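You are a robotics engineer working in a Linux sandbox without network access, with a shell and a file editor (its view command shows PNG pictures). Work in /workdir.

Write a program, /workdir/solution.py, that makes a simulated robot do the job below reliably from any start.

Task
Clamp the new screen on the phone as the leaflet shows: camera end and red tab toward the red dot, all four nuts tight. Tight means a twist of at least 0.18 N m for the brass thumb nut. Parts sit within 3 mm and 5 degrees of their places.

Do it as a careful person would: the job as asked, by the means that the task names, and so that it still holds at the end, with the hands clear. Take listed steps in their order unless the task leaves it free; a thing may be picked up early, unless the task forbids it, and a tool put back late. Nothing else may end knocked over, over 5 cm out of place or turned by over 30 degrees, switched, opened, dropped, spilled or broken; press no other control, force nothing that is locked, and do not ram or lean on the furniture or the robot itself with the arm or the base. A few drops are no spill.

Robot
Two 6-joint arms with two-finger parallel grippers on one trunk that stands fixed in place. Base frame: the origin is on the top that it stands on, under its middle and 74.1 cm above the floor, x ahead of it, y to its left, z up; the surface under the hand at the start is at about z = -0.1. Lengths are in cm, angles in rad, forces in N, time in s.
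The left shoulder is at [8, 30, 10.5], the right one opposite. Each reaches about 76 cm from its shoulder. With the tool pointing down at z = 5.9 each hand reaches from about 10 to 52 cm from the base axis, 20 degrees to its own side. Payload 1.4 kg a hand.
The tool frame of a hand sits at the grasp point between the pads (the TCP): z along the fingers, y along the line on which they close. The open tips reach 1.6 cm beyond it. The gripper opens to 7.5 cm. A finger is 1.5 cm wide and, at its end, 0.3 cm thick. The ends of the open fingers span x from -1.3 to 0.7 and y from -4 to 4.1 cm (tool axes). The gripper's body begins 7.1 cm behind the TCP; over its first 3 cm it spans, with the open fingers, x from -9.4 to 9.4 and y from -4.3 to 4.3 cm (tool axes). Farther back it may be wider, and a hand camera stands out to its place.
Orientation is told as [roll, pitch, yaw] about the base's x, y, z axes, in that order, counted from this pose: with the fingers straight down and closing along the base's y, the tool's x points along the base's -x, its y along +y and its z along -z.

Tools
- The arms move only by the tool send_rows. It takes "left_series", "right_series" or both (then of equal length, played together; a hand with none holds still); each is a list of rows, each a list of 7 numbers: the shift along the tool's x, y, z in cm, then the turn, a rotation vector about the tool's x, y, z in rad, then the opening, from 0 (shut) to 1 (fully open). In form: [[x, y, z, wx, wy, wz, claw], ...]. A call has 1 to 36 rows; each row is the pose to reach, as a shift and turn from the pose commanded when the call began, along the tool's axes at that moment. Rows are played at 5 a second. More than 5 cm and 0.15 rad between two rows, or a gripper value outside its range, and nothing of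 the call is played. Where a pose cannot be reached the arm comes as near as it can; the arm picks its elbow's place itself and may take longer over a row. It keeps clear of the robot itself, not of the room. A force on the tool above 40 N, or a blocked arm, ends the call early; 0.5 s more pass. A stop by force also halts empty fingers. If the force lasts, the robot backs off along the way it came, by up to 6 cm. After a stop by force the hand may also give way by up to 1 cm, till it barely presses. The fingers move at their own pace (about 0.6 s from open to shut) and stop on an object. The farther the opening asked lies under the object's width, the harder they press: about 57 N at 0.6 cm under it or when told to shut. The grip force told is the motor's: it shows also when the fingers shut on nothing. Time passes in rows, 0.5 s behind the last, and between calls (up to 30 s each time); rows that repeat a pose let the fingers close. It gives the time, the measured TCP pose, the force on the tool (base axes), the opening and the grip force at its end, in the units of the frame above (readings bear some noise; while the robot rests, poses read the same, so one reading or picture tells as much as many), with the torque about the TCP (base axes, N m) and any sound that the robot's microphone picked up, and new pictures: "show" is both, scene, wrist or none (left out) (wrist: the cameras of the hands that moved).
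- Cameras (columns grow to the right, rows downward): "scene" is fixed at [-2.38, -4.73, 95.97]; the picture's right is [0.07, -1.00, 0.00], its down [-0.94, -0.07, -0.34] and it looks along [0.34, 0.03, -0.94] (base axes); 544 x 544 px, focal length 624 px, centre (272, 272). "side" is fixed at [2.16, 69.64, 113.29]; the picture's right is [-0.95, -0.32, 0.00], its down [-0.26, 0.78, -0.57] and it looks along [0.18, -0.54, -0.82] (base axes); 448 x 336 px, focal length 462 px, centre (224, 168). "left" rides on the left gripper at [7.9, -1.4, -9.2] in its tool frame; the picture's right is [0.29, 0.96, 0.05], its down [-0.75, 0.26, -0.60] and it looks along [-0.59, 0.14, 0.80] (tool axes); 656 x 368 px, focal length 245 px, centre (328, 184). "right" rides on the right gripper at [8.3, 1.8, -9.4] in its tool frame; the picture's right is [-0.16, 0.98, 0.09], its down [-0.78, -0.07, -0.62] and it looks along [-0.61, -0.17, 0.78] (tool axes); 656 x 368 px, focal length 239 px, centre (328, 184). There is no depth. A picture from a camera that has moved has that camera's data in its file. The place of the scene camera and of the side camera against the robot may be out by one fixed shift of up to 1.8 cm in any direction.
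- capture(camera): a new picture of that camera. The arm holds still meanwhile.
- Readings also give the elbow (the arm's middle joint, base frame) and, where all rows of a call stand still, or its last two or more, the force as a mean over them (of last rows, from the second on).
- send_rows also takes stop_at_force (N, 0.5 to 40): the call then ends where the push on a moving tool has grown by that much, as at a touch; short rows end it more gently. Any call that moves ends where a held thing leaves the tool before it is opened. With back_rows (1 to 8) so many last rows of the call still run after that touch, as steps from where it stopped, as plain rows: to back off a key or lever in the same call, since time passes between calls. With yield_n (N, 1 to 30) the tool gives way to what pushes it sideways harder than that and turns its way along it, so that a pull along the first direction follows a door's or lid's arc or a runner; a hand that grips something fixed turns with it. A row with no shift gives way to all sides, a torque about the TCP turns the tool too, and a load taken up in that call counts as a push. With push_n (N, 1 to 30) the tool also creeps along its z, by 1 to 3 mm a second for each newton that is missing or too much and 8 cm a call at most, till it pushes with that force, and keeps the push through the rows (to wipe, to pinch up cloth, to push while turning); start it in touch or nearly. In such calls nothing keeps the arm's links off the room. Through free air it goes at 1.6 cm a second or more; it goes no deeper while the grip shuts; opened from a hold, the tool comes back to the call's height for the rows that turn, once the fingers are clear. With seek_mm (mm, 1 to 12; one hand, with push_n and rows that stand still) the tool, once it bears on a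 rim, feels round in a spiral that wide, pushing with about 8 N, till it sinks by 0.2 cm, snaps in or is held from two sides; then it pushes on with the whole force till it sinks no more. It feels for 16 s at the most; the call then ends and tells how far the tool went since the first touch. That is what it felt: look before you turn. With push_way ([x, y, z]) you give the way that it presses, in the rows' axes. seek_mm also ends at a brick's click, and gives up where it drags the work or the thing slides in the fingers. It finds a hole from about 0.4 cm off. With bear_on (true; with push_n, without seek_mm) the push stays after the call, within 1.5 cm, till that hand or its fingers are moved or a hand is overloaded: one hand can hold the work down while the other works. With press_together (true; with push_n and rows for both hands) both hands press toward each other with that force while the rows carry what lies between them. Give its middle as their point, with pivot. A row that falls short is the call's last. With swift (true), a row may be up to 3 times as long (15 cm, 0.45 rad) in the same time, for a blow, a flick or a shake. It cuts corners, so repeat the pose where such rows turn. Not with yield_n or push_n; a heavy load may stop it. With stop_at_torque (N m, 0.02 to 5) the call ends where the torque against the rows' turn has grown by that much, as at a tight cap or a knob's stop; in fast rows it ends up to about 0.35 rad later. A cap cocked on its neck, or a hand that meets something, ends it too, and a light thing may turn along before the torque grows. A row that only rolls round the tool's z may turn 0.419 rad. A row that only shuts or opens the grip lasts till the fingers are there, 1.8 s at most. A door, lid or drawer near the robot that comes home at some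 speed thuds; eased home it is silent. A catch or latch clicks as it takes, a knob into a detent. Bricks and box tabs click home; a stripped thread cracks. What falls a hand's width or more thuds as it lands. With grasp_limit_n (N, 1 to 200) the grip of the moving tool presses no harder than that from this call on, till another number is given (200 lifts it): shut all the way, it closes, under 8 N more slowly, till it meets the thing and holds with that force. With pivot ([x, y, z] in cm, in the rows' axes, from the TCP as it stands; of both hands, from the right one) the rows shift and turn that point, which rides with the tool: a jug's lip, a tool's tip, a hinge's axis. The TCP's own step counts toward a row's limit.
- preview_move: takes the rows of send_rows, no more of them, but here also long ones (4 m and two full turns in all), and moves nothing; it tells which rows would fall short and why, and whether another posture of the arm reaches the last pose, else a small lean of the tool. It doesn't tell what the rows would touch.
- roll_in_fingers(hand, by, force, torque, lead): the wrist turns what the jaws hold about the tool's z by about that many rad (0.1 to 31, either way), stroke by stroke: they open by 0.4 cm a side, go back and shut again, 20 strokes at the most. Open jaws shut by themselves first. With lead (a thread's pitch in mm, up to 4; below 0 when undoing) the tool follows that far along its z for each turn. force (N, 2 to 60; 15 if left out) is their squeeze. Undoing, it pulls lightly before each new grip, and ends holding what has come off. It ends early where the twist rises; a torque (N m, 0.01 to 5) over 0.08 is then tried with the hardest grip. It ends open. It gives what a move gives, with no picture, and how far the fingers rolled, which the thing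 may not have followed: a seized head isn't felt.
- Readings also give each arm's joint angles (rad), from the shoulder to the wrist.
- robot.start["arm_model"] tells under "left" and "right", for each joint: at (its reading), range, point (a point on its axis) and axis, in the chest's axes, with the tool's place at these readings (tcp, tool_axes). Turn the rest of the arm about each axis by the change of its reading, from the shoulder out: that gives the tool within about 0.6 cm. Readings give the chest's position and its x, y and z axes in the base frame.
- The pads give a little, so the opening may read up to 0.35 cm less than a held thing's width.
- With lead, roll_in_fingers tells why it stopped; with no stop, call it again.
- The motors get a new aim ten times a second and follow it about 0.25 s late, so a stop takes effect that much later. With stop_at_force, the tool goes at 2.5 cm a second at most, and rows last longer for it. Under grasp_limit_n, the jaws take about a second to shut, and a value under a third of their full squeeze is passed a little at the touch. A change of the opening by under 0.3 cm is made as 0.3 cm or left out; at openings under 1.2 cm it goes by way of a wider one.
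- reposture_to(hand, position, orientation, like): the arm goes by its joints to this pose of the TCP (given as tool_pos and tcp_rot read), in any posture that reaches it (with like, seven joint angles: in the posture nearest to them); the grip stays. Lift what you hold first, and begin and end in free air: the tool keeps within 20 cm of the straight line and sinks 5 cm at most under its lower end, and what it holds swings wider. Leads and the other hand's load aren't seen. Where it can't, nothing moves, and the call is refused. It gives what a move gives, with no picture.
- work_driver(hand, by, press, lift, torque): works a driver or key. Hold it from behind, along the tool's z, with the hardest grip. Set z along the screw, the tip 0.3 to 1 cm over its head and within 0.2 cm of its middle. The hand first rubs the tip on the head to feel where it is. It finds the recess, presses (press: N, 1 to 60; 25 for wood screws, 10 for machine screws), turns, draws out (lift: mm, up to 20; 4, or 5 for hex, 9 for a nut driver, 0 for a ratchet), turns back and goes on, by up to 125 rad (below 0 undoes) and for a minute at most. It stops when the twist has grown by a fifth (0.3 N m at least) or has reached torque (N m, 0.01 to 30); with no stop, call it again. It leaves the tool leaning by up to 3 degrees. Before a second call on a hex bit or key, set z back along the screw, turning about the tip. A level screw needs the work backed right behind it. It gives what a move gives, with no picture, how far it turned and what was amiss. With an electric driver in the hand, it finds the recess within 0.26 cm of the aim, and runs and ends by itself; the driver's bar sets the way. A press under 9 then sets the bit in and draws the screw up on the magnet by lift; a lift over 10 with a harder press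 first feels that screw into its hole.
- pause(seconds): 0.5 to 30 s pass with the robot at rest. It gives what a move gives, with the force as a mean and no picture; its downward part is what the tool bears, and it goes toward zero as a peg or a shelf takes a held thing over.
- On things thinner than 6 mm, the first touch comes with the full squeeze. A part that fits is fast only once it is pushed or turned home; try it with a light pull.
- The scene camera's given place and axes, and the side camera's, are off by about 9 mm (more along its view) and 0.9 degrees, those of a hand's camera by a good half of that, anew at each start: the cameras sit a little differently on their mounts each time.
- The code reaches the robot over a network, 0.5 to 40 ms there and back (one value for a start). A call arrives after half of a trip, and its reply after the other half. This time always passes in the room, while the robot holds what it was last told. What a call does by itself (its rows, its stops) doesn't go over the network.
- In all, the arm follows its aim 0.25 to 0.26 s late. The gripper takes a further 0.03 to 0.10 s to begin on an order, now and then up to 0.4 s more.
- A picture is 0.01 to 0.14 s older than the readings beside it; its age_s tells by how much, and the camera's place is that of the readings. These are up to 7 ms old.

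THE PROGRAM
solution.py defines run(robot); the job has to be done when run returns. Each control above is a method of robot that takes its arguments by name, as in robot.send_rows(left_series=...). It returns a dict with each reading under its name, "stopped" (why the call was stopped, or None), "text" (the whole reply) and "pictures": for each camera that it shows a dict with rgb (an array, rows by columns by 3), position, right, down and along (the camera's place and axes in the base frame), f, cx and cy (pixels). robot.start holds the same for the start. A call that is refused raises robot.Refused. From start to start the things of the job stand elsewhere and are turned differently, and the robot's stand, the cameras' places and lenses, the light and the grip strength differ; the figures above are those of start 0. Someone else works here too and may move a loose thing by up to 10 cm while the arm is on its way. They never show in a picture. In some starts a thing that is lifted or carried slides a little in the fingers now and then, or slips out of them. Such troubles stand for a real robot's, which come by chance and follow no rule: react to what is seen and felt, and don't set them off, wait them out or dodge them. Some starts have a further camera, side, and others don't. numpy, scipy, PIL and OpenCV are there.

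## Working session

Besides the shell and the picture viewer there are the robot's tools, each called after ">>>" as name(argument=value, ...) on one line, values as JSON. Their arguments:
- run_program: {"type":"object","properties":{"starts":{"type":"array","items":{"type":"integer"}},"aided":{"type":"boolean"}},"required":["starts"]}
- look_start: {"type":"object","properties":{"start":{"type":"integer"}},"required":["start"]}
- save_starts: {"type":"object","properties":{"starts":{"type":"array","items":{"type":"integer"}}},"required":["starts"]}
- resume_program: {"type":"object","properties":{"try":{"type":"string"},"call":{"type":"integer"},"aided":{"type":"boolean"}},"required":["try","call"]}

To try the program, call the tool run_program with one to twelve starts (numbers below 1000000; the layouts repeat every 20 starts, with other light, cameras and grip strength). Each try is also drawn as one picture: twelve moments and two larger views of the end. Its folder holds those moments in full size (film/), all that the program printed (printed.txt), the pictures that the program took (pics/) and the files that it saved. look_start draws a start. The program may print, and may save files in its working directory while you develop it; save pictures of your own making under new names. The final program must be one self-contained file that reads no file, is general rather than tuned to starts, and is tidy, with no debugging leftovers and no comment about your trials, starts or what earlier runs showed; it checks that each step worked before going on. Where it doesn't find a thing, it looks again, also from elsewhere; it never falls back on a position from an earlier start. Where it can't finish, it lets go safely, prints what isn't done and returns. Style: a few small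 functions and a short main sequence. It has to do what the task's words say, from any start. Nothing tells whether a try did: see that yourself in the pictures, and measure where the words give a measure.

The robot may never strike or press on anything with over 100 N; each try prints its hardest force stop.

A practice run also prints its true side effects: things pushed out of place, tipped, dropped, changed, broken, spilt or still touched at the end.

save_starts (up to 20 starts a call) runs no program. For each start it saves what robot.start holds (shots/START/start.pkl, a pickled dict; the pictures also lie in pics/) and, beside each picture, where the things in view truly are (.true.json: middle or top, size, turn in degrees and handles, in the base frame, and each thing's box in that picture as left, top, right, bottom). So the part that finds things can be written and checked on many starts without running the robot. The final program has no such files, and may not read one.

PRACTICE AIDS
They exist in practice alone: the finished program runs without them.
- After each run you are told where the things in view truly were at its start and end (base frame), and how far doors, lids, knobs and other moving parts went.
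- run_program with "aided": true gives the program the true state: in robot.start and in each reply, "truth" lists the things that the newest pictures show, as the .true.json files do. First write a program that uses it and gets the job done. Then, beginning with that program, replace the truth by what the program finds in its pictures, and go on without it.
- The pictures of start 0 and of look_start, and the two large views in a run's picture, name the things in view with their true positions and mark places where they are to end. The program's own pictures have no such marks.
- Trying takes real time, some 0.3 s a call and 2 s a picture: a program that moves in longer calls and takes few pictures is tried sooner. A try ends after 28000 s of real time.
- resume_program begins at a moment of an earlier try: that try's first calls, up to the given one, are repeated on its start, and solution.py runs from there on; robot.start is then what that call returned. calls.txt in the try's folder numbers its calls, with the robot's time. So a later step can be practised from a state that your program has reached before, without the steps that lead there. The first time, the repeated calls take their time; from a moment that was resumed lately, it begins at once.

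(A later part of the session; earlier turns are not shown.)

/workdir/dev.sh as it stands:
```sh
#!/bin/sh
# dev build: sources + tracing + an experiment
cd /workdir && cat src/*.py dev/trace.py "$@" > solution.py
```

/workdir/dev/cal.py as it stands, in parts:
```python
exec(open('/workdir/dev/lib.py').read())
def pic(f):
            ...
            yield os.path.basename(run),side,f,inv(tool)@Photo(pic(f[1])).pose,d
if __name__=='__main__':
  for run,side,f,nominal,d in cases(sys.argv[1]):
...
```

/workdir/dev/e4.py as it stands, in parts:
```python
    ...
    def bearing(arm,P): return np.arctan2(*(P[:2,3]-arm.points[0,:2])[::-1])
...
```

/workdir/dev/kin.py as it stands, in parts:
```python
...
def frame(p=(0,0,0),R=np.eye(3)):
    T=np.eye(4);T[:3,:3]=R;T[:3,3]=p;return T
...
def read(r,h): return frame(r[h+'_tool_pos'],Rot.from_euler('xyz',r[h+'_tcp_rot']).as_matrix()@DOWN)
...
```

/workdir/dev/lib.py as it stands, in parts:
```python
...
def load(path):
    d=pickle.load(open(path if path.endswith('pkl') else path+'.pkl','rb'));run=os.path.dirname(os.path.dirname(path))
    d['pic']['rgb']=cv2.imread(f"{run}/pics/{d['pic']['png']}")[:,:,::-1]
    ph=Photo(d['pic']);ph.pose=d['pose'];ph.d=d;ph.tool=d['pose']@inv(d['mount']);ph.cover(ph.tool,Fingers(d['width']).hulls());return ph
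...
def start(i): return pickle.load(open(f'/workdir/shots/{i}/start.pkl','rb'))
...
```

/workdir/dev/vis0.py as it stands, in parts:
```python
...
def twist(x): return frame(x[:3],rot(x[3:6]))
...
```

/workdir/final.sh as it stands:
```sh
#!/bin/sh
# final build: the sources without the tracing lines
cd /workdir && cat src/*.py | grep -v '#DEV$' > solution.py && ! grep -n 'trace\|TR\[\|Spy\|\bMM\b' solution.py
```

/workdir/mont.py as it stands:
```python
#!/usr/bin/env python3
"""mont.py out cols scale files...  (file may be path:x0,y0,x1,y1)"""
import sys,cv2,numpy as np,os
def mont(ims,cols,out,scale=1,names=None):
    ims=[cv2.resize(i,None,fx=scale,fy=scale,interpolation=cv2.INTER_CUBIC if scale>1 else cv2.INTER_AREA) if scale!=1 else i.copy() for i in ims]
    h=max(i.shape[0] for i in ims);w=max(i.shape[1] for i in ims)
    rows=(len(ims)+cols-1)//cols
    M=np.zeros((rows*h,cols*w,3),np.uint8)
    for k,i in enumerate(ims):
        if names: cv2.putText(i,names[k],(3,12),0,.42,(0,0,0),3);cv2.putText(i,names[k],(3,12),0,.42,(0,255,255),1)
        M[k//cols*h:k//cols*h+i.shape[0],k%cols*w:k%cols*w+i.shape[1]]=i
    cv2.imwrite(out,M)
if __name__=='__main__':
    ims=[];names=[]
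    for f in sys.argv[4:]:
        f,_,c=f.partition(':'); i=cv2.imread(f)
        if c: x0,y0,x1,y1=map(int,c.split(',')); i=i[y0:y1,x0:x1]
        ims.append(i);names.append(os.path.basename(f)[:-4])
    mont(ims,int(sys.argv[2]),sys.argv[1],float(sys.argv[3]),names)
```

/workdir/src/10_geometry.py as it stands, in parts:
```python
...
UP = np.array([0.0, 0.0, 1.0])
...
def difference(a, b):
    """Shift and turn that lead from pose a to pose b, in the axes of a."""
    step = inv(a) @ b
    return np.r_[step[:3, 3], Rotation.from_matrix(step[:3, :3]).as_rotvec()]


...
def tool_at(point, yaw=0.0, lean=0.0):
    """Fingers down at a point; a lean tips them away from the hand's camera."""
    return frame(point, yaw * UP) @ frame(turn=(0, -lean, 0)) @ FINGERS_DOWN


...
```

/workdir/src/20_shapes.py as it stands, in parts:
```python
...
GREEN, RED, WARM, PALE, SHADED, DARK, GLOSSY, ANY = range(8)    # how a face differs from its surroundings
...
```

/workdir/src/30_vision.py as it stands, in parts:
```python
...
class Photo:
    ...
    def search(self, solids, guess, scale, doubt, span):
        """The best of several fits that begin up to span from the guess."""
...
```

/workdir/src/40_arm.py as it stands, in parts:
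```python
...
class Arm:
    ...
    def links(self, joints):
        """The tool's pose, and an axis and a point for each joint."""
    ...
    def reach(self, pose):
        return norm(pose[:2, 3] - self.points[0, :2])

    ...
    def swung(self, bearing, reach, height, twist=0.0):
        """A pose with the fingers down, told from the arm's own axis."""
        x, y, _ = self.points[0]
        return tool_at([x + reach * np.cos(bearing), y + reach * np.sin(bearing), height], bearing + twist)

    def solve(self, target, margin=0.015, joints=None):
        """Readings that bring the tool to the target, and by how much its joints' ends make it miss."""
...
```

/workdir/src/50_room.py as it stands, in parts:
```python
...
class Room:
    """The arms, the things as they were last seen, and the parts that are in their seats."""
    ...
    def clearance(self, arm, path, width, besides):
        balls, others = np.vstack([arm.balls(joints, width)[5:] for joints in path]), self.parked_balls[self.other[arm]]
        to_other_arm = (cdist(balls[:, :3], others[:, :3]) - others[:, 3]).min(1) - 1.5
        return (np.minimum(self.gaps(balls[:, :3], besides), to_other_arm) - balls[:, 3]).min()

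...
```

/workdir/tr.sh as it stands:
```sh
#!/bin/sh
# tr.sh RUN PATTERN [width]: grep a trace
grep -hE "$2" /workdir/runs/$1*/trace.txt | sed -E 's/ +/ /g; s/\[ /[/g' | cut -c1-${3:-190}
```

View /tmp/m.png

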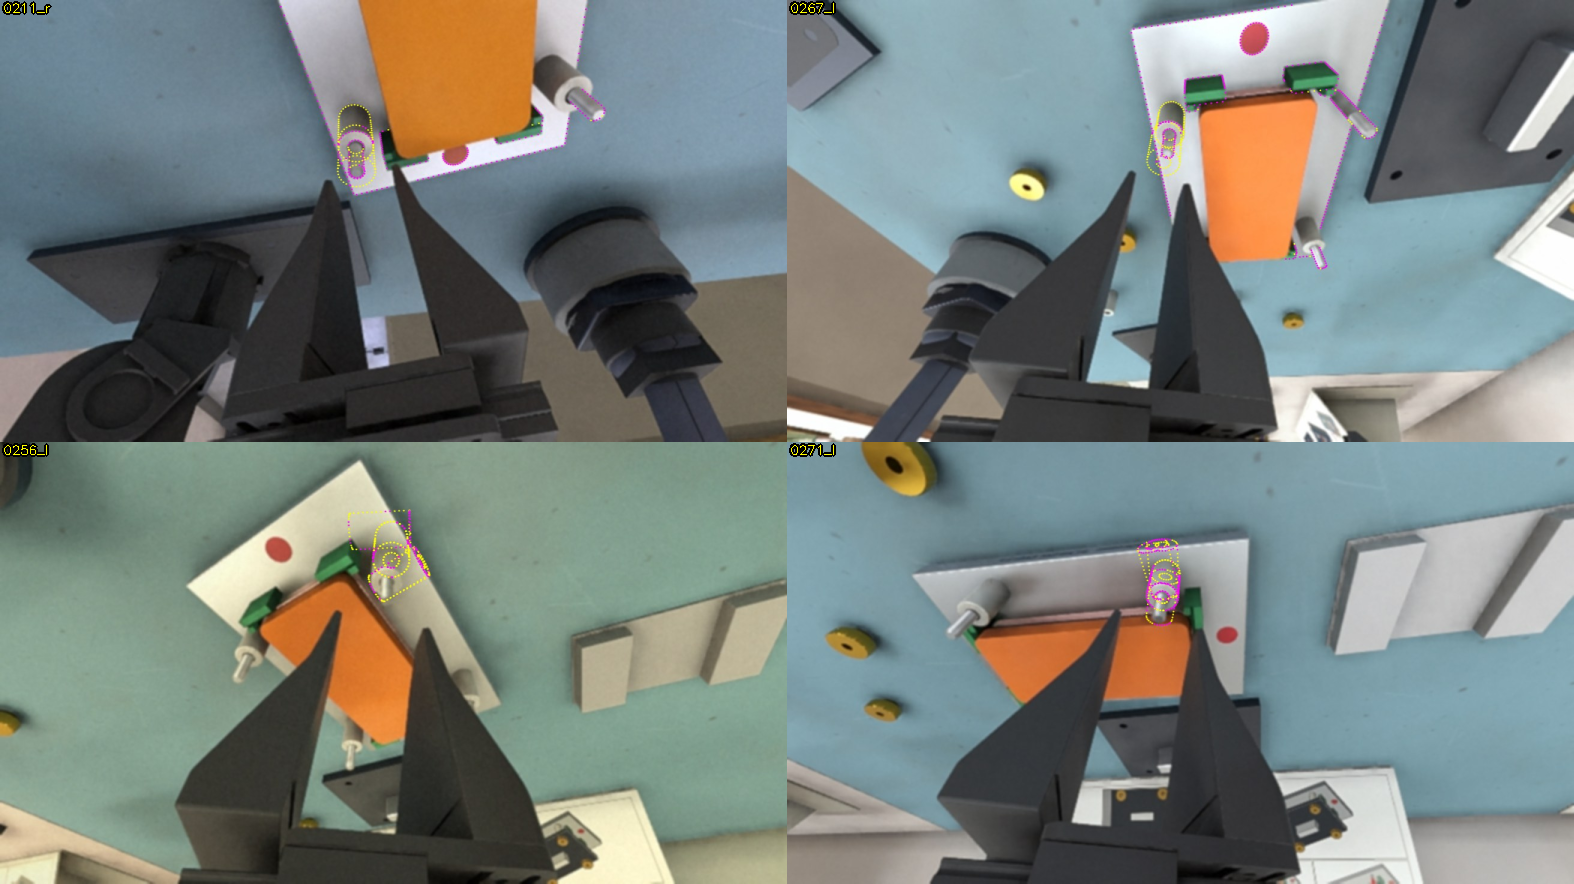

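```bash
cd /workdir && for s in 88 72 77 73; do echo == $s; grep -E 'PLAN|TROUBLE|mv|see ' runs/031_start$s/trace.txt | grep -B3 'TROUBLE.*out of reach' | sed -E 's/ +/ /g; s/\[ /[/g' | cut -c1-330 | head -14; done
```

```text
== 88
[409 543s] mv r [12.55 -36.91 6. ] lag [6 15 9 -25 -18 0] F [1.5, 0.6, 2.5] w 3.88 0.1 
[410 543s] see nut 0.831 63 [0.83, 0.36, 0.44] [4.38 -17.12 2.01 -3.22 -2.64 -0. ] [([13.0, -37.0, 0.4], 31.0, 0)]
[411 545s] mv r [11.99 -37.59 5.08] lag [0 0 0 0 0 0] F [2.3, -0.7, 1.9] w 3.88 0.1 [('right hand out of reach, approached as far as the arm can', "row 5 (row 5: the arm would meet the robot's body; short by 0.7 cm and 0.0 rad)")]
[411 545s] TROUBLE the right arm was stopped (out of reach) 
--
[418 558s] mv r [12.94 -37. 6.17] lag [-10 -4 23 -24 -8 8] F [1.4, 1.1, 1.2] w 3.88 0.0 
[419 558s] see nut 0.798 60 [0.8, 0.37, 0.41] [4.37 -16.61 1.79 -3.11 -3.35 0. ] [([13.0, -37.0, 0.4], 31.0, 0)]
[420 560s] mv r [12.03 -37.47 4.96] lag [0 0 0 0 0 0] F [2.3, -1.2, 1.5] w 3.88 0.0 [('right hand out of reach, approached as far as the arm can', "row 5 (row 5: the arm would meet the robot's body; short by 0.6 cm and 0.0 rad)")]
[420 560s] TROUBLE the right arm was stopped (out of reach) 
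--
[427 573s] mv r [12.77 -36.82 6. ] lag [-5 7 12 -22 -8 12] F [-0.5, 0.5, 2.0] w 3.88 0.0 
[428 573s] see nut 0.842 64 [0.84, 0.42, 0.41] [4.01 -16.05 1.96 -1.08 -2.49 0. ] [([13.0, -37.0, 0.4], 31.0, 0)]
[429 575s] mv r [12.1 -37.53 4.96] lag [0 0 0 0 0 0] F [2.0, -0.2, 1.0] w 3.88 0.0 [('right hand out of reach, approached as far as the arm can', "row 4 (row 4: the arm would meet the robot's body; short by 0.4 cm and 0.0 rad)")]
[429 575s] TROUBLE the right arm was stopped (out of reach) 
== 72
[477 646s] mv r [13.45 -23.26 1.31] lag [-11 11 21 -37 14 12] F [-1.3, 1.4, 6.5] w 4.14 0.1 
[478 647s] mv r [13.45 -23.28 1.31] lag [-12 10 36 -52 16 11] F [1.2, 1.7, 9.5] w 4.1 0.0 
[479 648s] mv r [13.58 -23.27 1.23] lag [0 0 0 0 0 0] F [1.9, 1.9, 10.0] w 4.1 0.1 [('right hand out of reach, approached as far as the arm can', "row 1 (row 1: the arm would meet the robot's body; short by 0.3 cm and 0.017 rad)")]
[479 648s] TROUBLE the right arm was stopped (out of reach) 
--
[527 712s] mv r [13.56 -23.13 1.55] lag [11 7 16 -18 10 17] F [1.4, -0.9, 2.2] w 3.99 0.1 
[528 713s] mv r [13.5 -23.17 1.36] lag [-9 17 23 -34 10 -14] F [-0.2, 2.5, 6.6] w 3.99 0.1 
[529 714s] mv r [13.61 -23.19 1.3 ] lag [0 0 0 0 0 0] F [-1.0, 2.9, 5.9] w 3.99 0.0 [('right hand out of reach, approached as far as the arm can', "row 2 (row 2: the arm would meet the robot's body; short by 0.3 cm and 0.0 rad)")]
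[529 714s] TROUBLE the right arm was stopped (out of reach) 
--
[542 731s] mv r [13.64 -23.13 1.56] lag [6 -11 15 -16 -8 -14] F [2.3, 1.6, 2.0] w 3.99 0.1 
[543 732s] mv r [13.58 -23.19 1.32] lag [5 15 21 -29 10 -19] F [0.1, 0.8, 10.0] w 3.99 0.1 
[544 733s] mv r [13.63 -23.17 1.27] lag [0 0 0 0 0 0] F [0.1, 0.7, 9.5] w 3.99 0.0 [('right hand out of reach, approached as far as the arm can', "row 1 (row 1: the arm would meet the robot's body; short by 0.4 cm and 0.0 rad)")]
[544 733s] TROUBLE the right arm was stopped (out of reach) 
== 77
[183 233s] mv r [18.88 -19.47 4.64] lag [7 -26 17 -13 -18 -15] F [3.1, 2.7, -0.3] w 3.17 0.1 
[184 233s] see sleeve 0.885 83 [0.89, 0.42] [-0.9 0.55 0.47 0.54 -1.38 -0. ] [([18.8, -19.0, 0.5], 19.0, 0)]
[185 235s] mv r [18.56 -19.52 3.1 ] lag [0 0 0 0 0 0] F [0.2, -0.3, 2.3] w 3.17 0.2 [('right hand out of reach, approached as far as the arm can', "row 4 (row 4: the arm would meet the robot's body; short by 0.5 cm and 0.0 rad)")]
[185 235s] TROUBLE the right arm was stopped (out of reach) 
== 73
[366 428s] mv r [20.39 -26.46 1.54] lag [8 9 16 -20 -15 -10] F [0.2, 0.1, 2.4] w 3.01 0.1 
[367 429s] mv r [20.38 -26.47 1.31] lag [11 15 22 -30 -15 -10] F [0.0, -0.4, 2.6] w 3.01 0.0 
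[368 429s] mv r [20.43 -26.4 1.26] lag [0 0 0 0 0 0] F [0.3, -0.4, 1.5] w 3.01 0.1 [('right hand out of reach, approached as far as the arm can', "row 1 (row 1: the arm would meet the robot's body; short by 0.6 cm and 0.017 rad)")]
[368 429s] TROUBLE the right arm was stopped (out of reach) 
```

```bash
cd /workdir && ./tr.sh 031_start61 'PLAN|see sl|see pl|DIP|sink|SHAKE|SEATED|TROUBLE|laid' 200 | sed -n 16,62p; grep -B8 'TROUBLE.*40 N' runs/031_start61/trace.txt | cut -c1-200
```

```text
[137 207s] SEATED pad 0.934 97 [-0.96 -0.05 0.74] 0.007 [([31.4, 12.3, 3.0], 102.0, 0)]
[138 207s] PLAN sleeve 0.256 left 0 ([14.9, -1.0], 32, 0.1) ([35.2, 18.2], 32, -1.4) (-5.029, 4.623, 0)
[140 212s] see sleeve 0.817 78 [0.82, 0.48] [0.03 -0.16 2.38 1.55 4.95 -0. ] [([14.6, -1.1, 0.8], -116.0, 0)]
[142 214s] see sleeve 0.819 81 [0.82, 0.59] [-0.57 1.18 0.9 -4.43 -1.09 -0. ] [([14.6, -1.1, 0.8], -116.0, 0)]
[164 238s] DIP [-0.19 -0.87 -2.88 -3.86 10.71 49.05]
[169 243s] sink 1.04 2.671
[175 251s] SHAKE 0.89
[178 254s] SEATED sleeve 0.291 33 [0. 0.02 0.45] 0.003 [([34.8, 18.2, 2.2], -153.0, 0)]
[179 254s] PLAN sleeve 0.278 left 0 ([21.4, 0.9], 33, -0.1) ([26.0, 16.1], 24, -1.5) (-5.029, -4.623, 0)
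[181 258s] see sleeve 0.84 81 [0.84, 0.46] [-0.33 -0.03 2.47 2.59 3.04 -0. ] [([21.2, 0.8, 0.8], -34.0, 0)]
[183 260s] see sleeve 0.766 79 [0.77, 0.48] [-0.08 0.1 0.47 0.59 1.76 -0. ] [([21.2, 0.8, 0.8], -34.0, 0)]
[203 282s] DIP [-0.12 -0.37 -3.62 -17.1 10.97 -25.54]
[208 287s] sink 1.024 2.674
[214 295s] SHAKE 1.01
[217 298s] SEATED sleeve 0.318 34 [-0.62 -0.46 -0.72] 0.007 [([25.6, 16.2, 2.2], -102.0, 0)]
[218 298s] PLAN sleeve 0.531 right 0 ([24.7, -6.9], 30, -0.1) ([28.5, 6.1], 43, 1.6) (5.029, -4.623, 0)
[221 309s] see sleeve 0.971 87 [0.97, 0.48] [-1.78 1.19 2.88 0.75 4.1 0. ] [([24.4, -7.0, 0.8], -97.0, 0)]
[223 311s] see sleeve 0.955 86 [0.95, 0.37] [-0.34 0.38 0.33 3.62 -1.22 0. ] [([24.4, -7.0, 0.8], -97.0, 0)]
[246 336s] DIP [-0.08 -0.49 -1.41 -3.23 -6.71 -12.32]
[252 342s] sink -0.282 2.666
[255 345s] SEATED sleeve 0.351 35 [-0.06 0.18 0.15] 0.001 [([27.9, 6.2, 2.2], 4.0, 0)]
[256 345s] PLAN sleeve 1.388 right 0 ([31.2, -11.6], 31, 0.2) ([37.5, 8.0], 49, -1.8) (5.029, 4.623, 0)
[258 350s] see sleeve 0.955 86 [0.95, 0.39] [-8.37 -0.63 3.18 2.27 -3.29 0. ] [([30.9, -11.8, 0.8], -110.0, 0)]
[260 352s] see sleeve 0.953 86 [0.95, 0.33] [-0.37 0.06 -0.71 -1.71 -2.76 0. ] [([30.9, -11.8, 0.8], -110.0, 0)]
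[281 376s] DIP [0.15 -0.66 -2.64 16.85 12.83 4.83]
[286 381s] sink 0.955 2.66
[289 384s] TROUBLE the right arm was stopped (stopped in row 4 (right hand): the force on the tool passed its limit at 40 N (the readings are from after the stop); the commanded pose is now the measur
[302 401s] laid -1.034
[306 407s] PLAN sleeve 2.359 right 0 ([30.5, -12.3], 30, 0.2) ([37.3, 7.8], 49, 1.7) (5.029, 4.623, 0)
[308 411s] see sleeve 0.0 1 [0.0, 0.0] [11.74 25.45 -0.08 -0.03 -0.01 1225.21] [([27.9, 6.2, 2.2], 4.0, 0)]
[308 411s] TROUBLE the sleeve is not where it was 
[348 479s] PLAN lying sleeve 10.511 right 0.68 ([41.7, -6.2], 43, 1.0) ([42.7, -17.3], 39, -1.5) None
[350 484s] TROUBLE the lying sleeve is not where it was 
[385 545s] PLAN lying sleeve 11.383 left 0.68 ([47.4, 12.5], 45, -0.9) ([37.5, 32.4], 32, 2.1) None
[387 551s] TROUBLE the lying sleeve is not where it was 
[422 614s] PLAN lying sleeve 13.383 left 0.68 ([47.4, 12.5], 45, -0.9) ([37.5, 32.4], 32, 2.1) None
[424 619s] TROUBLE the lying sleeve is not where it was 
[468 700s] PLAN lying sleeve 25.803 right 0 ([15.6, 8.8], 40, -0.9) ([16.0, -3.0], 29, -1.6) None
[470 705s] TROUBLE the lying sleeve is not where it was 
[536 831s] TROUBLE no sleeve is to be seen 
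[571 892s] PLAN lying sleeve 14.427 left -0.65 ([47.4, 12.5], 45, 2.2) ([37.7, 33.2], 32, 0.2) None
[592 924s] laid 5.373
[595 927s] PLAN sleeve 0.458 left 0 ([37.6, 33.1], 32, 0.1) ([37.3, 7.8], 38, -1.5) (5.029, 4.623, 0)
[597 930s] see sleeve 0.266 35 [0.09, 0.27] [58.88 20.83 2.2 -1.09 1.73 -414.37] [([34.8, 18.2, 2.2], -151.0, 0)]
[597 930s] TROUBLE the sleeve is not where it was 
[605 941s] PLAN lying sleeve 11.953 left 0.68 ([40.7, 37.2], 35, -0.2) ([43.0, 24.7], 37, -1.4) None
[607 945s] TROUBLE the lying sleeve is not where it was 
[283 378s]   mv r [37.3   7.62  6.87] lag [12 10 13 -7 12 14] F [-5.6, -6.6, -2.0] w 1.34 24.0 
[284 379s]   mv r [37.29  7.59  6.46] lag [ 12 -22  26 -22  10  11] F [5.5, 4.7, 4.0] w 1.34 24.7 
[285 380s]   mv r [37.24  7.61  6.43] lag [ 11 -16  27 -29 -11  -7] F [5.7, 5.2, 4.7] w 1.34 23.4 
[286 381s]   mv r [37.22  7.61  6.46] lag [ 12  22  25 -30 -11  12] F [1.1, -0.4, 6.8] w 1.34 23.3 
[286 381s]   sink 0.955 2.66
[287 382s]   mv r [37.28  7.62  6.04] lag [  7  15  -9   7 -10   9] F [-2.8, -3.1, 0.0] w 2.16 0.1 
[288 383s]   mv r [37.72  7.95  6.56] lag [ -8  17  -7  -2 -11  -9] F [-6.8, -8.2, -2.2] w 2.16 0.0 
[289 384s]   mv r [36.96  7.45  5.59] lag [0 0 0 0 0 0] F [-5.6, -5.5, -2.1] w 2.16 0.0 [('stopped', 'stopped in row 4 (right hand): the force on the tool passed its limit at 40 N (the readings are fr
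[289 384s] TROUBLE the right arm was stopped (stopped in row 4 (right hand): the force on the tool passed its limit at 40 N (the readings are from after the stop); the commanded pose is now the measur
```

```bash
cd /workdir && d=runs/031_start83/dbg; ./mont.py /tmp/m.png 2 0.6 $d/0041_r.jpg $d/0043_r.jpg $d/0069_l.jpg $d/0093_r.jpg; ./tr.sh 031_start83 '.' 170 | awk -F'[[ ]' '($2>=41 && $2<=49)||($2>=68 && $2<=74)||($2>=92 && $2<=98)'; ./tr.sh 031_start83 'see |down|held' 170 | tail -12
```

```text
[41 77s] see phone 0.985 372 [0.98] [2.71 0.16 6.24 -292.04 -13.7 111.12] [([30.3, 16.0, 1.0], 175.0, 17)]
[42 79s] mv r [29.65 16.46 4.94] lag [-14 -20 31 -5 -7 -25] F [0.9, 8.1, 2.5] w 7.49 0.0 
[43 79s] see phone 0.985 330 [0.99] [-1.33 -0.43 -0.23 -5.43 7.13 -5.98] [([30.3, 16.0, 1.0], 175.0, 17)]
[44 81s] mv r [29.93 17.19 4.54] lag [-20 37 31 32 23 -18] F [-2.7, 2.9, 4.7] w 7.49 0.1 
[45 83s] mv r [30.13 17.15 4.47] lag [-18 57 29 75 37 -8] F [-1.0, 4.3, 6.4] w 7.45 0.0 
[46 85s] mv r [30.15 17.19 4.36] lag [-18 55 27 80 37 -26] F [-1.2, 3.6, 5.7] w 7.45 0.0 
[46 85s] down [-2.89 19.6 8.68 -80.75 -8.44 -23.55]
[47 87s] mv r [30.13 16.67 3.81] lag [-6 7 10 -12 2 -5] F [-0.4, -1.4, 0.7] w 5.09 0.1 
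[48 88s] mv r [30.18 16.59 5.64] lag [1 -35 -20 24 0 1] F [-0.2, 0.4, -2.8] w 2.96 0.1 
[49 88s] held 0.96 326 [0.54 16.88 -18.62 -11.1 3.53 2.76] 2.771 [([30.3, 16.0, 1.0], 175.0, 17)]
[49 88s] TROUBLE the phone is not held well 
[68 120s] mv l [29.97 16.55 4.72] lag [18 35 -9 -18 6 23] F [-1.9, 5.2, 4.2] w 7.45 0.0 
[69 120s] see phone 0.991 302 [0.99] [0.86 0.7 0.4 0.94 7.31 -4.63] [([30.5, 16.2, 1.0], 179.0, 17)]
[70 122s] mv l [29.6 17.06 4.2 ] lag [28 57 38 -112 -33 33] F [3.0, 6.1, 14.4] w 7.41 0.1 
[71 124s] mv l [29.55 17.14 4.16] lag [28 58 48 -118 -50 31] F [2.6, 5.1, 15.3] w 7.41 0.1 
[72 126s] mv l [29.48 17.19 4.09] lag [27 58 44 -116 -52 31] F [3.4, 5.3, 15.8] w 7.37 0.0 
[72 126s] down [-6.76 -19.09 11.41 48.84 -25.87 -11.7 ]
[73 128s] mv l [29.61 17.02 3.67] lag [7 10 2 11 -5 6] F [-1.1, 1.8, -1.0] w 4.86 0.0 
[74 130s] mv l [29.53 17.06 6.26] lag [0 -30 -12 12 0 0] F [-0.8, 0.2, -1.9] w 2.47 0.1 
[92 161s] mv r [29.88 15.62 4.31] lag [-11 -23 26 -49 -14 -11] F [1.6, 4.8, 2.5] w 7.49 0.1 
[93 161s] see phone 0.983 371 [0.98] [0.78 2.48 -0.94 7.78 3.86 -4.58] [([30.5, 16.1, 1.0], 179.0, 16)]
[94 162s] mv r [29.83 15.62 4.57] lag [-13 46 48 -79 15 15] F [-0.7, 2.2, 13.7] w 7.49 0.0 
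[95 164s] mv r [29.81 15.62 4.58] lag [-15 68 47 -79 21 21] F [-1.2, 0.0, 13.5] w 7.49 0.0 
[96 166s] mv r [29.81 15.58 4.57] lag [-17 68 47 -79 28 23] F [-2.1, -3.1, 14.6] w 7.49 0.1 
[96 166s] down [-0.96 3.99 18.72 -4.67 6.2 4.17]
[97 167s] mv r [29.92 15.73 4.6 ] lag [-6 14 9 0 8 8] F [0.7, 0.5, 0.9] w 5.47 0.2 
[98 169s] mv r [29.94 15.55 6.62] lag [2 -27 -24 22 1 1] F [0.4, -0.6, -2.5] w 3.34 0.1 
[334 586s] held 0.329 98 [0.73 -8.5 -23.13 76.56 -22.9 -4.02] 2.312 [([30.5, 15.9, 0.9], 179.0, 16)]
[334 586s] TROUBLE the phone is not held well 
[348 606s] see phone 0.992 374 [0.99] [2.73 -1.71 2.21 -304.47 -20.23 -9.4 ] [([30.5, 15.9, 0.9], 179.0, 16)]
[350 608s] see phone 0.953 332 [0.95] [-0.15 0.41 0.11 6.04 9.99 -0.25] [([30.5, 15.9, 0.9], 179.0, 16)]
[353 614s] down [-12.86 -18.21 15.03 24.99 -24.92 -20.15]
[356 618s] held 0.987 286 [2.96 17.56 -27.54 -67.58 -93.49 -18.36] 2.387 [([30.5, 15.9, 0.9], 179.0, 16)]
[356 618s] TROUBLE the phone is not held well 
[371 646s] see phone 0.992 374 [0.99] [1.64 -0.88 5.63 -270.22 -8.55 88.31] [([30.4, 15.7, 0.9], 179.0, 15)]
[373 649s] see phone 0.971 365 [0.97] [-0.39 3.03 -0.8 7.55 2.95 -6.54] [([30.4, 15.6, 0.9], 179.0, 15)]
[376 653s] down [1.85 4.07 15.85 -7.16 21.86 1.43]
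[379 657s] held 0.964 298 [-1.05 3.3 -18.06 -13.51 9.11 5.59] 2.528 [([30.4, 15.6, 0.9], 179.0, 15)]
[379 657s] TROUBLE the phone is not held well 
```

View /tmp/m.png

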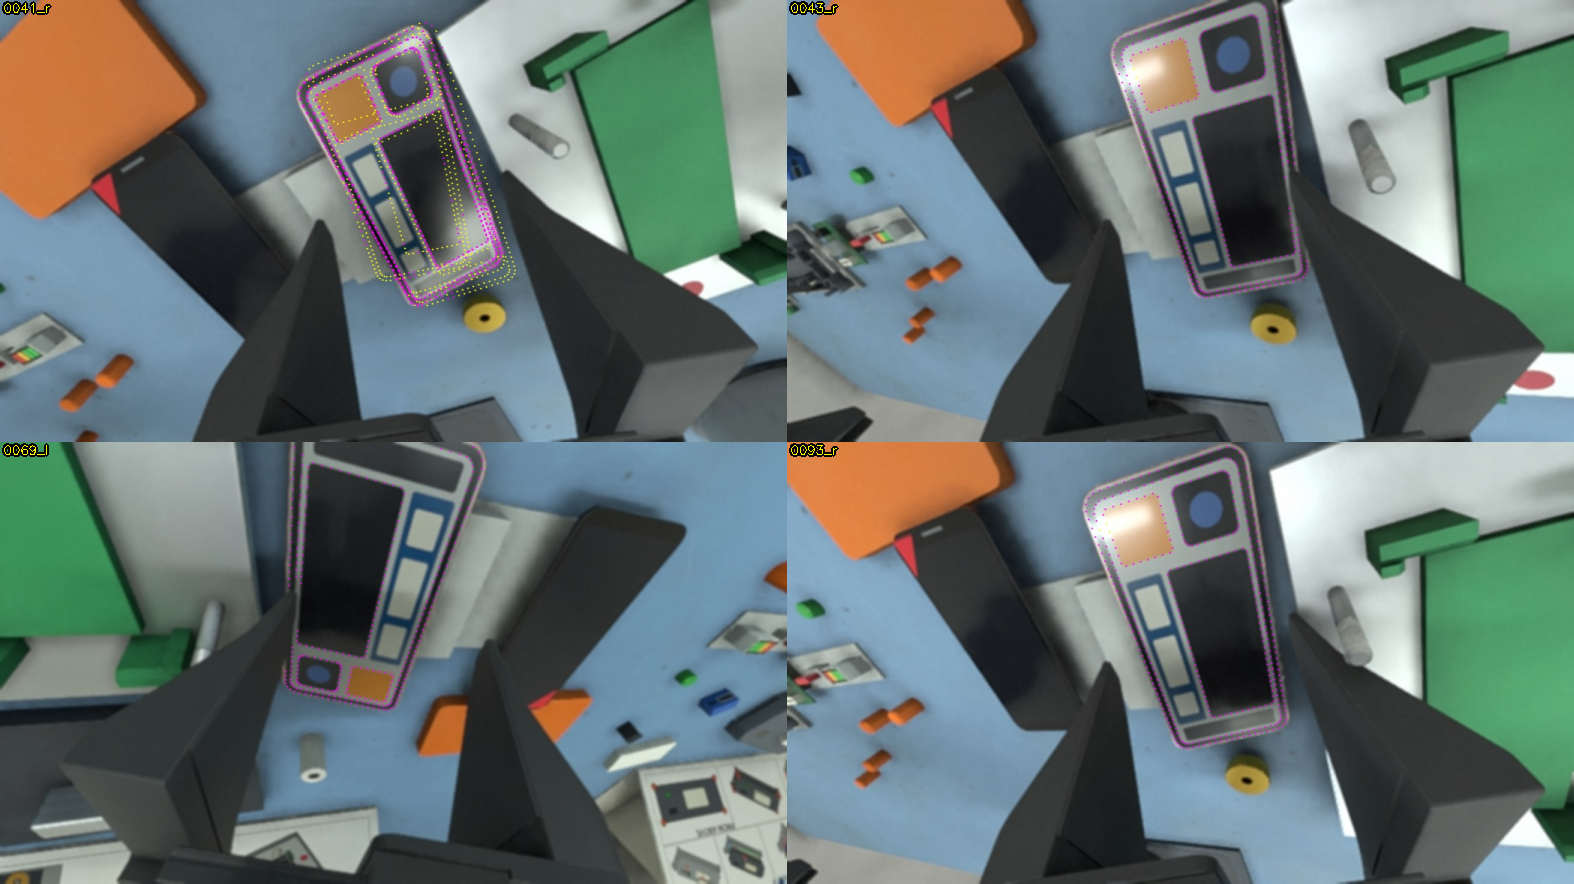

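```bash
cd /workdir
./tr.sh 031_start73 'PLAN sc|see sc|held|off|DIP|sink|SEATED|TROUBLE|laid|down' 150 | awk -F'[[ ]' '$2>=50 && $2<=205' | grep -vE 'off \[' | cut -c1-150 | awk 'NR<=22 || NR>=52' | head -50
```

```text
[51 78s] see screen 0.957 137 [0.96] [-0.62 1.76 0.53 -10.64 -12.74 -3.53] [([20.9, 31.5, 0.9], -173.0, 0)]
[52 79s] down [-0.15 0.49 -1.46 0.81 -5.98 -1.02]
[55 83s] held 0.935 106 [-0.57 0.03 0.4 -6.86 -3.11 -2.15] 5.872 [([20.8, 31.4, 3.6], -173.0, 0)]
[57 87s] held 0.893 106 [-0.01 0.01 -0.17 -2.6 3.68 -1.13] 5.872 [([20.1, -3.6, 4.2], -174.0, 2)]
[59 88s] held 0.896 104 [0.3 -0.06 0.26 -0.46 5.96 0.87] 5.885 [([20.0, -4.0, 3.2], -174.0, 2)]
[61 91s] DIP [-0.04 0.91 0.73 4.66 11.67 -0.86]
[63 92s] sink 0.922 0.869
[65 94s] held 0.862 104 [-0.15 -0.01 -0.02 0.74 -2.65 0.15] 5.889 [([19.8, -4.2, 3.5], -173.0, 2)]
[67 95s] held 0.839 102 [-0. 0.05 0.11 0.23 -1.17 -0.57] 5.89 [([19.7, -3.9, 3.3], -173.0, 1)]
[76 104s] DIP [0.23 0.52 1.88 6.53 -5.85 6.8 ]
[78 105s] sink 1.031 0.868
[80 106s] held 0.895 104 [0.01 -0.02 -0.01 1.24 0.01 0.52] 5.89 [([19.7, -4.1, 3.5], -173.0, 1)]
[82 108s] held 0.834 99 [0.01 0.02 -0. -1.81 0.08 -0.13] 5.89 [([19.8, -4.0, 3.5], -173.0, 2)]
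[88 114s] DIP [-0.97 -0.71 2. -1.19 14.54 -4.46]
[91 117s] sink 0.942 0.868
[93 118s] held 0.85 102 [-0.01 -0.04 -0.04 -0.19 0.7 1.03] 5.891 [([19.9, -4.3, 3.4], -173.0, 2)]
[95 119s] held 0.834 104 [0. 0.03 0.03 0.32 -1.15 -0.6 ] 5.89 [([19.8, -3.9, 3.5], -174.0, 1)]
[97 122s] DIP [0.53 0.02 3.38 -3.52 4.75 -6.99]
[100 125s] sink 0.956 0.868
[101 126s] TROUBLE the screen does not go in 
[108 136s] laid 0.272
[112 141s] PLAN screen 8.327 left -0.4 ([19.4, 31.7], 14, 0.0) ([20.2, -4.0], 37, 1.3) (0, 0, 1.3)
[201 239s] DIP [0.35 0.21 -0.41 -1.45 21.59 2.45]
[204 242s] sink 0.748 0.868
```

```bash
cd /workdir && ./tr.sh 031_start73 'PLAN sc|PLAN ph|sink|SEATED (ph|sc)|TROUBLE' 150 | awk -F'[[ ]' '$2<=240' | tr '\n' ';' ; echo; ./tr.sh 031_start73 'mv' 150 | awk -F'[[ ]' '$2>=56 && $2<=64';  ./tr.sh 031_start76 'PLAN sc|sink|DIP|SEATED (ph|sc)|TROUBLE' 150 | head -12; d=runs/031_start73/dbg; ./mont.py /tmp/m.png 2 0.6 $d/0059_l.jpg $d/0082_l.jpg
```

```text
[23 44s] PLAN phone 2.031 left 0 ([18.5, 23.3], 14, 0.8) ([19.7, -3.8], 36, 1.3) (0, 0, 0.6);[43 68s] sink 0.263 1.529;[46 71s] SEATED phone 0.953 367 [1.32 -0.19 1.29] 0.008 [([19.7, -4.0, 1.5], -174.0, 0)];[47 71s] PLAN screen 6.348 left -0.4 ([20.1, 32.0], 14, -0.1) ([20.0, -3.9], 37, 1.3) (0, 0, 1.3);[63 92s] sink 0.922 0.869;[78 105s] sink 1.031 0.868;[91 117s] sink 0.942 0.868;[100 125s] sink 0.956 0.868;[101 126s] TROUBLE the screen does not go in ;[112 141s] PLAN screen 8.327 left -0.4 ([19.4, 31.7], 14, 0.0) ([20.2, -4.0], 37, 1.3) (0, 0, 1.3);[135 168s] sink 1.0 0.868;[151 183s] sink 0.794 0.868;[158 188s] sink 0.816 0.868;[167 196s] sink 1.04 0.868;[168 197s] TROUBLE the screen does not go in ;[180 214s] PLAN screen 10.34 left -0.4 ([19.0, 31.7], 13, 0.0) ([20.2, -4.0], 37, 1.3) (0, 0, 1.3);[204 242s] sink 0.748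 0.868;[221 257s] sink 0.805 0.869;[233 267s] sink 0.737 0.869;
[56 87s] mv l [20.29 -3.51 5.76] lag [0 26 3 -12 -12 4] F [0.1, 0.7, 2.0] w 5.52 11.0 
[58 88s] mv l [20.56 -3.89 4.77] lag [8 20 12 -12 -23 10] F [1.3, 0.0, 0.5] w 5.52 10.8 
[60 89s] mv l [20.55 -3.99 4.84] lag [5 20 13 -11 -30 6] F [-0.1, 0.6, 1.9] w 5.52 11.5 
[61 91s] mv l [20.46 -3.97 4.41] lag [5 32 12 -10 -25 7] F [-0.4, 2.2, 1.2] w 5.52 10.9 
[62 92s] mv l [20.42 -3.93 4.38] lag [-6 38 -4 -21 -24 -11] F [-4.5, 5.9, 2.7] w 5.52 10.8 
[63 92s] mv l [20.44 -3.94 4.39] lag [-6 43 15 -33 -25 -13] F [-1.0, 0.8, 5.3] w 5.52 10.9 
[64 94s] mv l [20.49 -4.14 5.19] lag [8 -29 10 10 19 21] F [3.7, -4.6, -1.1] w 5.52 10.9 
[61 98s] DIP [0.35 -0.26 -0.98 -11.29 7.91 3.18]
[65 102s] sink 0.24 1.598
[68 105s] SEATED phone 0.98 372 [1.18 -1.12 1.57] 0.003 [([27.0, 7.2, 1.6], -88.0, 0)]
[71 110s] PLAN screen 7.61 left 0 ([25.8, 33.1], 20, 0.4) ([16.0, -6.0], 37, 0.8) None
[89 134s] PLAN screen 2.127 right 0 ([16.0, -5.9], 26, -1.7) ([27.1, 7.3], 43, 0.6) (0, 0, 1.3)
[107 163s] DIP [3.36 -3.41 0.46 -9.5 -14.4 -0.94]
[111 168s] sink 0.562 0.908
[114 171s] SEATED screen 0.699 120 [7.28 -4.08 5.28] 0.04 [([26.6, 6.5, 2.5], -88.0, 4)]
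[114 171s] TROUBLE the screen does not lie in its seat 
[116 175s] PLAN screen 0.657 left 0 ([26.8, 6.6], 31, -0.6) ([27.2, 7.4], 31, -0.7) (0, 0, 1.3)
[132 196s] DIP [-1.88 -0.37 -2.24 -9.33 5.93 3.25]
[136 199s] sink 0.175 0.907
```

View /tmp/m.png

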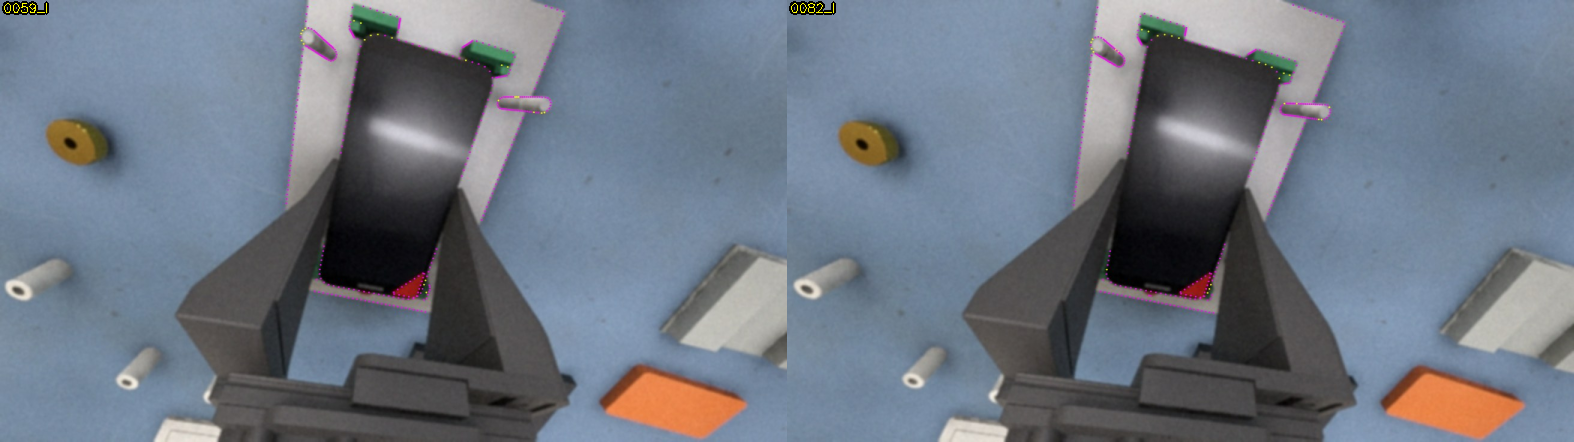

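```bash
cd /workdir && cat > dev/guard.py <<'E'
def run(robot):
    room = Room(robot); rng = np.random.default_rng(1); out = []; t0 = time.time()
    while len(out) < 2600 and time.time() - t0 < 900:
        arm = room.arms[int(rng.random() < 0.75)]; inward = -np.sign(arm.points[0, 1])
        if rng.random() < 0.7:
            p = arm.swung(inward * rng.uniform(-1.1, 1.9), rng.uniform(7, 20), 0)
        else:
            a = rng.uniform(-1.6, 1.6); p = frame(rng.uniform(7, 16) * np.array([np.cos(a), np.sin(a), 0]))
        lean = rng.choice([0, 0, 0, 0.2, -0.2, 0.4, -0.4, 0.6, -0.6])
        tool = tool_at(p[:3, 3] + rng.uniform(-0.5, 4) * UP, arm.bearing(p) + rng.uniform(-2.3, 2.3), lean)
        j, miss = arm.solve(tool, 0.02)
        if miss > 0.05: continue
        origin = arm.links(arm.aim)[0]
        rows = [[*difference(origin, arm.links(arm.aim + s * (j - arm.aim))[0]).tolist(), 0.5] for s in (0.33, 0.66, 1)]
        try: text = robot.preview_move(**{arm.side + '_series': rows})['text']
        except robot.Refused as e: text = 'REFUSED ' + str(e)
        out.append((arm.side, j, tool, lean, text))
    pickle.dump((out, {k: v for k, v in robot.start.items()}), open('guard.pkl', 'wb'))
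    print(len(out), time.time() - t0)
E
./dev.sh dev/guard.py
```

```text
(no output)
```

>>> run_program(starts=[88], aided=true)

```text
start 88: the program ran to its end; ended at 90 s after 2600 calls; force stops 0; side effects: none; picture: runs/032_start88/film.png
truly, at the start (base frame, cm): press base middle [30.7, -4.3, 2.6], turned 94.0 degrees; screenless phone middle [27.1, 13.4, 1.6], turned -179.0 degrees; red-tabbed screen middle [28.3, 23.0, 1.4], turned -164.0 degrees; orange press pad middle [42.7, 19.4, 0.3], turned -85.0 degrees; press plate middle [43.7, 3.0, 1.3], turned -85.0 degrees; white stop sleeve middle [30.7, -28.7, 1.0], turned -103.0 degrees; white stop sleeve middle [10.6, 1.1, 1.0], turned -141.0 degrees; white stop sleeve middle [18.6, -13.8, 1.0], turned 56.0 degrees; white stop sleeve middle [29.9, -18.9, 1.0], turned -158.0 degrees; brass thumb nut middle [48.2, -25.2, 0.4], turned -89.0 degrees; brass thumb nut middle [33.0, -39.1, 0.4], turned 7.0 degrees; brass thumb nut middle [31.8, -23.1, 0.4], turned -96.0 degrees; green button middle [37.2, 33.7, 0.3], turned -33.0 degrees; torch block middle [37.7, 39.2, 0.6], turned -152.0 degrees; charge gauge middle [26.2, 37.7, 1.2], turned -84.0 degrees; lamp lens middle [43.6, 44.8, 0.3], turned -86.0 degrees
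truly, at the end (base frame, cm): press base middle [30.7, -4.3, 2.6], turned 94.0 degrees; screenless phone middle [27.1, 13.4, 1.6], turned -179.0 degrees; red-tabbed screen middle [28.3, 23.0, 1.4], turned -164.0 degrees; orange press pad middle [42.7, 19.4, 0.3], turned -85.0 degrees; press plate middle [43.7, 3.0, 1.3], turned -85.0 degrees; white stop sleeve middle [30.7, -28.7, 1.0], turned -103.0 degrees; white stop sleeve middle [10.6, 1.1, 1.0], turned -141.0 degrees; white stop sleeve middle [18.6, -13.8, 1.0], turned 56.0 degrees; white stop sleeve middle [29.9, -18.9, 1.0], turned -158.0 degrees; brass thumb nut middle [48.2, -25.2, 0.4], turned -89.0 degrees; brass thumb nut middle [33.0, -39.1, 0.4], turned 7.0 degrees; brass thumb nut middle [31.8, -23.1, 0.4], turned -96.0 degrees; green button middle [37.2, 33.7, 0.3], turned -33.0 degrees; torch block middle [37.7, 39.2, 0.6], turned -152.0 degrees; charge gauge middle [26.2, 37.7, 1.2], turned -84.0 degrees; lamp lens middle [43.6, 44.8, 0.3], turned -86.0 degrees
2600 231.10559272766113
```

```bash
cd /workdir && ./final.sh; cat > dev/guard2.py <<'E'
exec(open('/workdir/dev/lib.py').read())
out,st=pickle.load(open('runs/032_start88/guard.pkl','rb'))
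class R: start=st
room=Room(R)
from collections import Counter
for t,n in Counter(re.sub(r'-?\d+\.\d+','#',o[4])[:330] for o in out).most_common(9): print(n,repr(t))
print(room.arms[1].points, room.arms[1].lowest, room.arms[1].highest)
E
python3 dev/guard2.py
```

```text
1093 'every row is in reach'
505 "right hand would fall short: row 3 (row 3: the arm would meet the robot's body; short by # cm and # rad; no clear posture reaches the last pose from here; it does with the tool turned by [#, #, #] rad about the base axes)"
478 "right hand would fall short: row 3 (row 3: the arm would meet the robot's body; short by # cm and # rad; no clear posture reaches the last pose from here)"
186 "left hand would fall short: row 3 (row 3: the arm would meet the robot's body; short by # cm and # rad; no clear posture reaches the last pose from here)"
178 "left hand would fall short: row 3 (row 3: the arm would meet the robot's body; short by # cm and # rad; no clear posture reaches the last pose from here; it does with the tool turned by [#, #, #] rad about the base axes)"
31 'right hand would fall short: row 3 (row 3: joint 6 at its end (1 is at the shoulder); short by # cm and # rad; no clear posture reaches the last pose from here)'
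26 'right hand would fall short: row 3 (row 3: joint 6 at its end (1 is at the shoulder); short by # cm and # rad; another posture of the arm reaches the last pose)'
25 'right hand would fall short: row 3 (row 3: joint 6 at its end (1 is at the shoulder); short by # cm and # rad; no clear posture reaches the last pose from here; it does with the tool turned by [#, #, #] rad about the base axes)'
24 "right hand would fall short: row 3 (row 3: the arm would meet the robot's body; short by # cm and # rad; another posture of the arm reaches the last pose)"
[[  6.   -30.     6.41]
 [  8.   -29.98  10.5 ]
 [ 19.55 -29.85  34.24]
 [ 44.71 -29.57  36.03]
 [ 48.51 -29.53  28.55]
 [ 44.49 -29.52  25.1 ]] [-2.558 -1.511  0.06  -1.511  0.06  -2.034] [2.994 2.034 3.029 1.511 3.082 2.034]
```

```bash
cd /workdir && cat > dev/guard2.py <<'E'
exec(open('/workdir/dev/lib.py').read())
out,st=pickle.load(open('/workdir/runs/032_start88/guard.pkl','rb'))
class R: start=st
room=Room(R);A=dict(zip(('left','right'),room.arms))
D=[]
for side,j,tool,lean,text in out:
    m=re.search(r"row 3: the arm would meet the robot's body; short by ([\d.]+) cm and ([\d.]+)",text)
    if m or 'every' in text or 'row 3' not in text: D.append((side,j,tool,lean,float(m[1])+1e-3 if m else 0))
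if __name__=='__main__':
  for side,j,tool,lean,text in [o for o in out if 'joint 6' in o[4]][:6]: print(side,j,A[side].reach(tool),text[-150:-60])
  for name,sel in (('own',lambda d:A[d[0]].reach(d[2])<20 and norm(d[2][:2,3])>22),('pole',lambda d:A[d[0]].reach(d[2])>22)):
    S=[d for d in D if sel(d)];c=np.array([room.clearance(A[d[0]],[d[1]],3.75,[]) for d in S]);b=np.array([d[4]>0 for d in S])
    print(name,len(S))
    for lo in np.arange(-3,7,1): k=(c>=lo)&(c<lo+1);print('  c',lo,k.sum(),b[k].mean().round(2) if k.any() else '')
  im=np.full((500,1500,3),255,np.uint8)
  for side,j,tool,lean,s in D:
    a=A[side]
    if a.reach(tool)<20 and norm(tool[:2,3])>20:
        col={0:1,.2:2,.4:3,-.2:0}.get(lean)
        if col is not None: cv2.circle(im,(int(col*375+187+a.twist(tool)*75),int(500-(a.reach(tool)-6)*33)),4,(0,0,255) if s else (0,160,0),-1 if side=='right' else 1)
  for r in (8,10,12,14,16,18): cv2.putText(im,str(r),(0,int(500-(r-6)*33)),0,.5,(0,0,0))
  cv2.imwrite('/tmp/m.png',im)
E
python3 dev/guard2.py
```

```text
right [ 1.832 -0.08   2.273  0.948  1.571 -1.545] 23.60806145254295  fall short: row 3 (row 3: joint 6 at its end (1 is at the shoulder); short by 6.2 cm and 
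right [ 1.792  0.437  1.717  0.985  1.771 -1.584] 37.83015678352866  fall short: row 3 (row 3: joint 6 at its end (1 is at the shoulder); short by 8.7 cm and 
right [ 1.61  -0.161  2.488  0.838  1.172 -1.631] 19.55827673831412  fall short: row 3 (row 3: joint 6 at its end (1 is at the shoulder); short by 6.6 cm and 
right [ 1.676 -0.548  2.557  1.09   1.173 -1.462] 13.75811006377557  fall short: row 3 (row 3: joint 6 at its end (1 is at the shoulder); short by 6.1 cm and 
left [ 1.89  -0.068  2.323  0.886  1.571 -1.255] 22.014519509085716  fall short: row 3 (row 3: joint 6 at its end (1 is at the shoulder); short by 6.5 cm and 
right [ 2.176 -0.109  2.391  0.976  1.734 -0.949] 17.512361272047066  fall short: row 3 (row 3: joint 6 at its end (1 is at the shoulder); short by 6.0 cm and 
own 1429
  c -3 149 0.99
  c -2 173 0.99
  c -1 153 0.84
  c 0 128 0.63
  c 1 123 0.28
  c 2 109 0.06
  c 3 124 0.0
  c 4 88 0.0
  c 5 90 0.0
  c 6 61 0.0
pole 506
  c -3 39 0.87
  c -2 67 0.75
  c -1 71 0.59
  c 0 65 0.28
  c 1 50 0.04
  c 2 33 0.0
  c 3 38 0.03
  c 4 10 0.0
  c 5 8 0.0
  c 6 1 0.0
```

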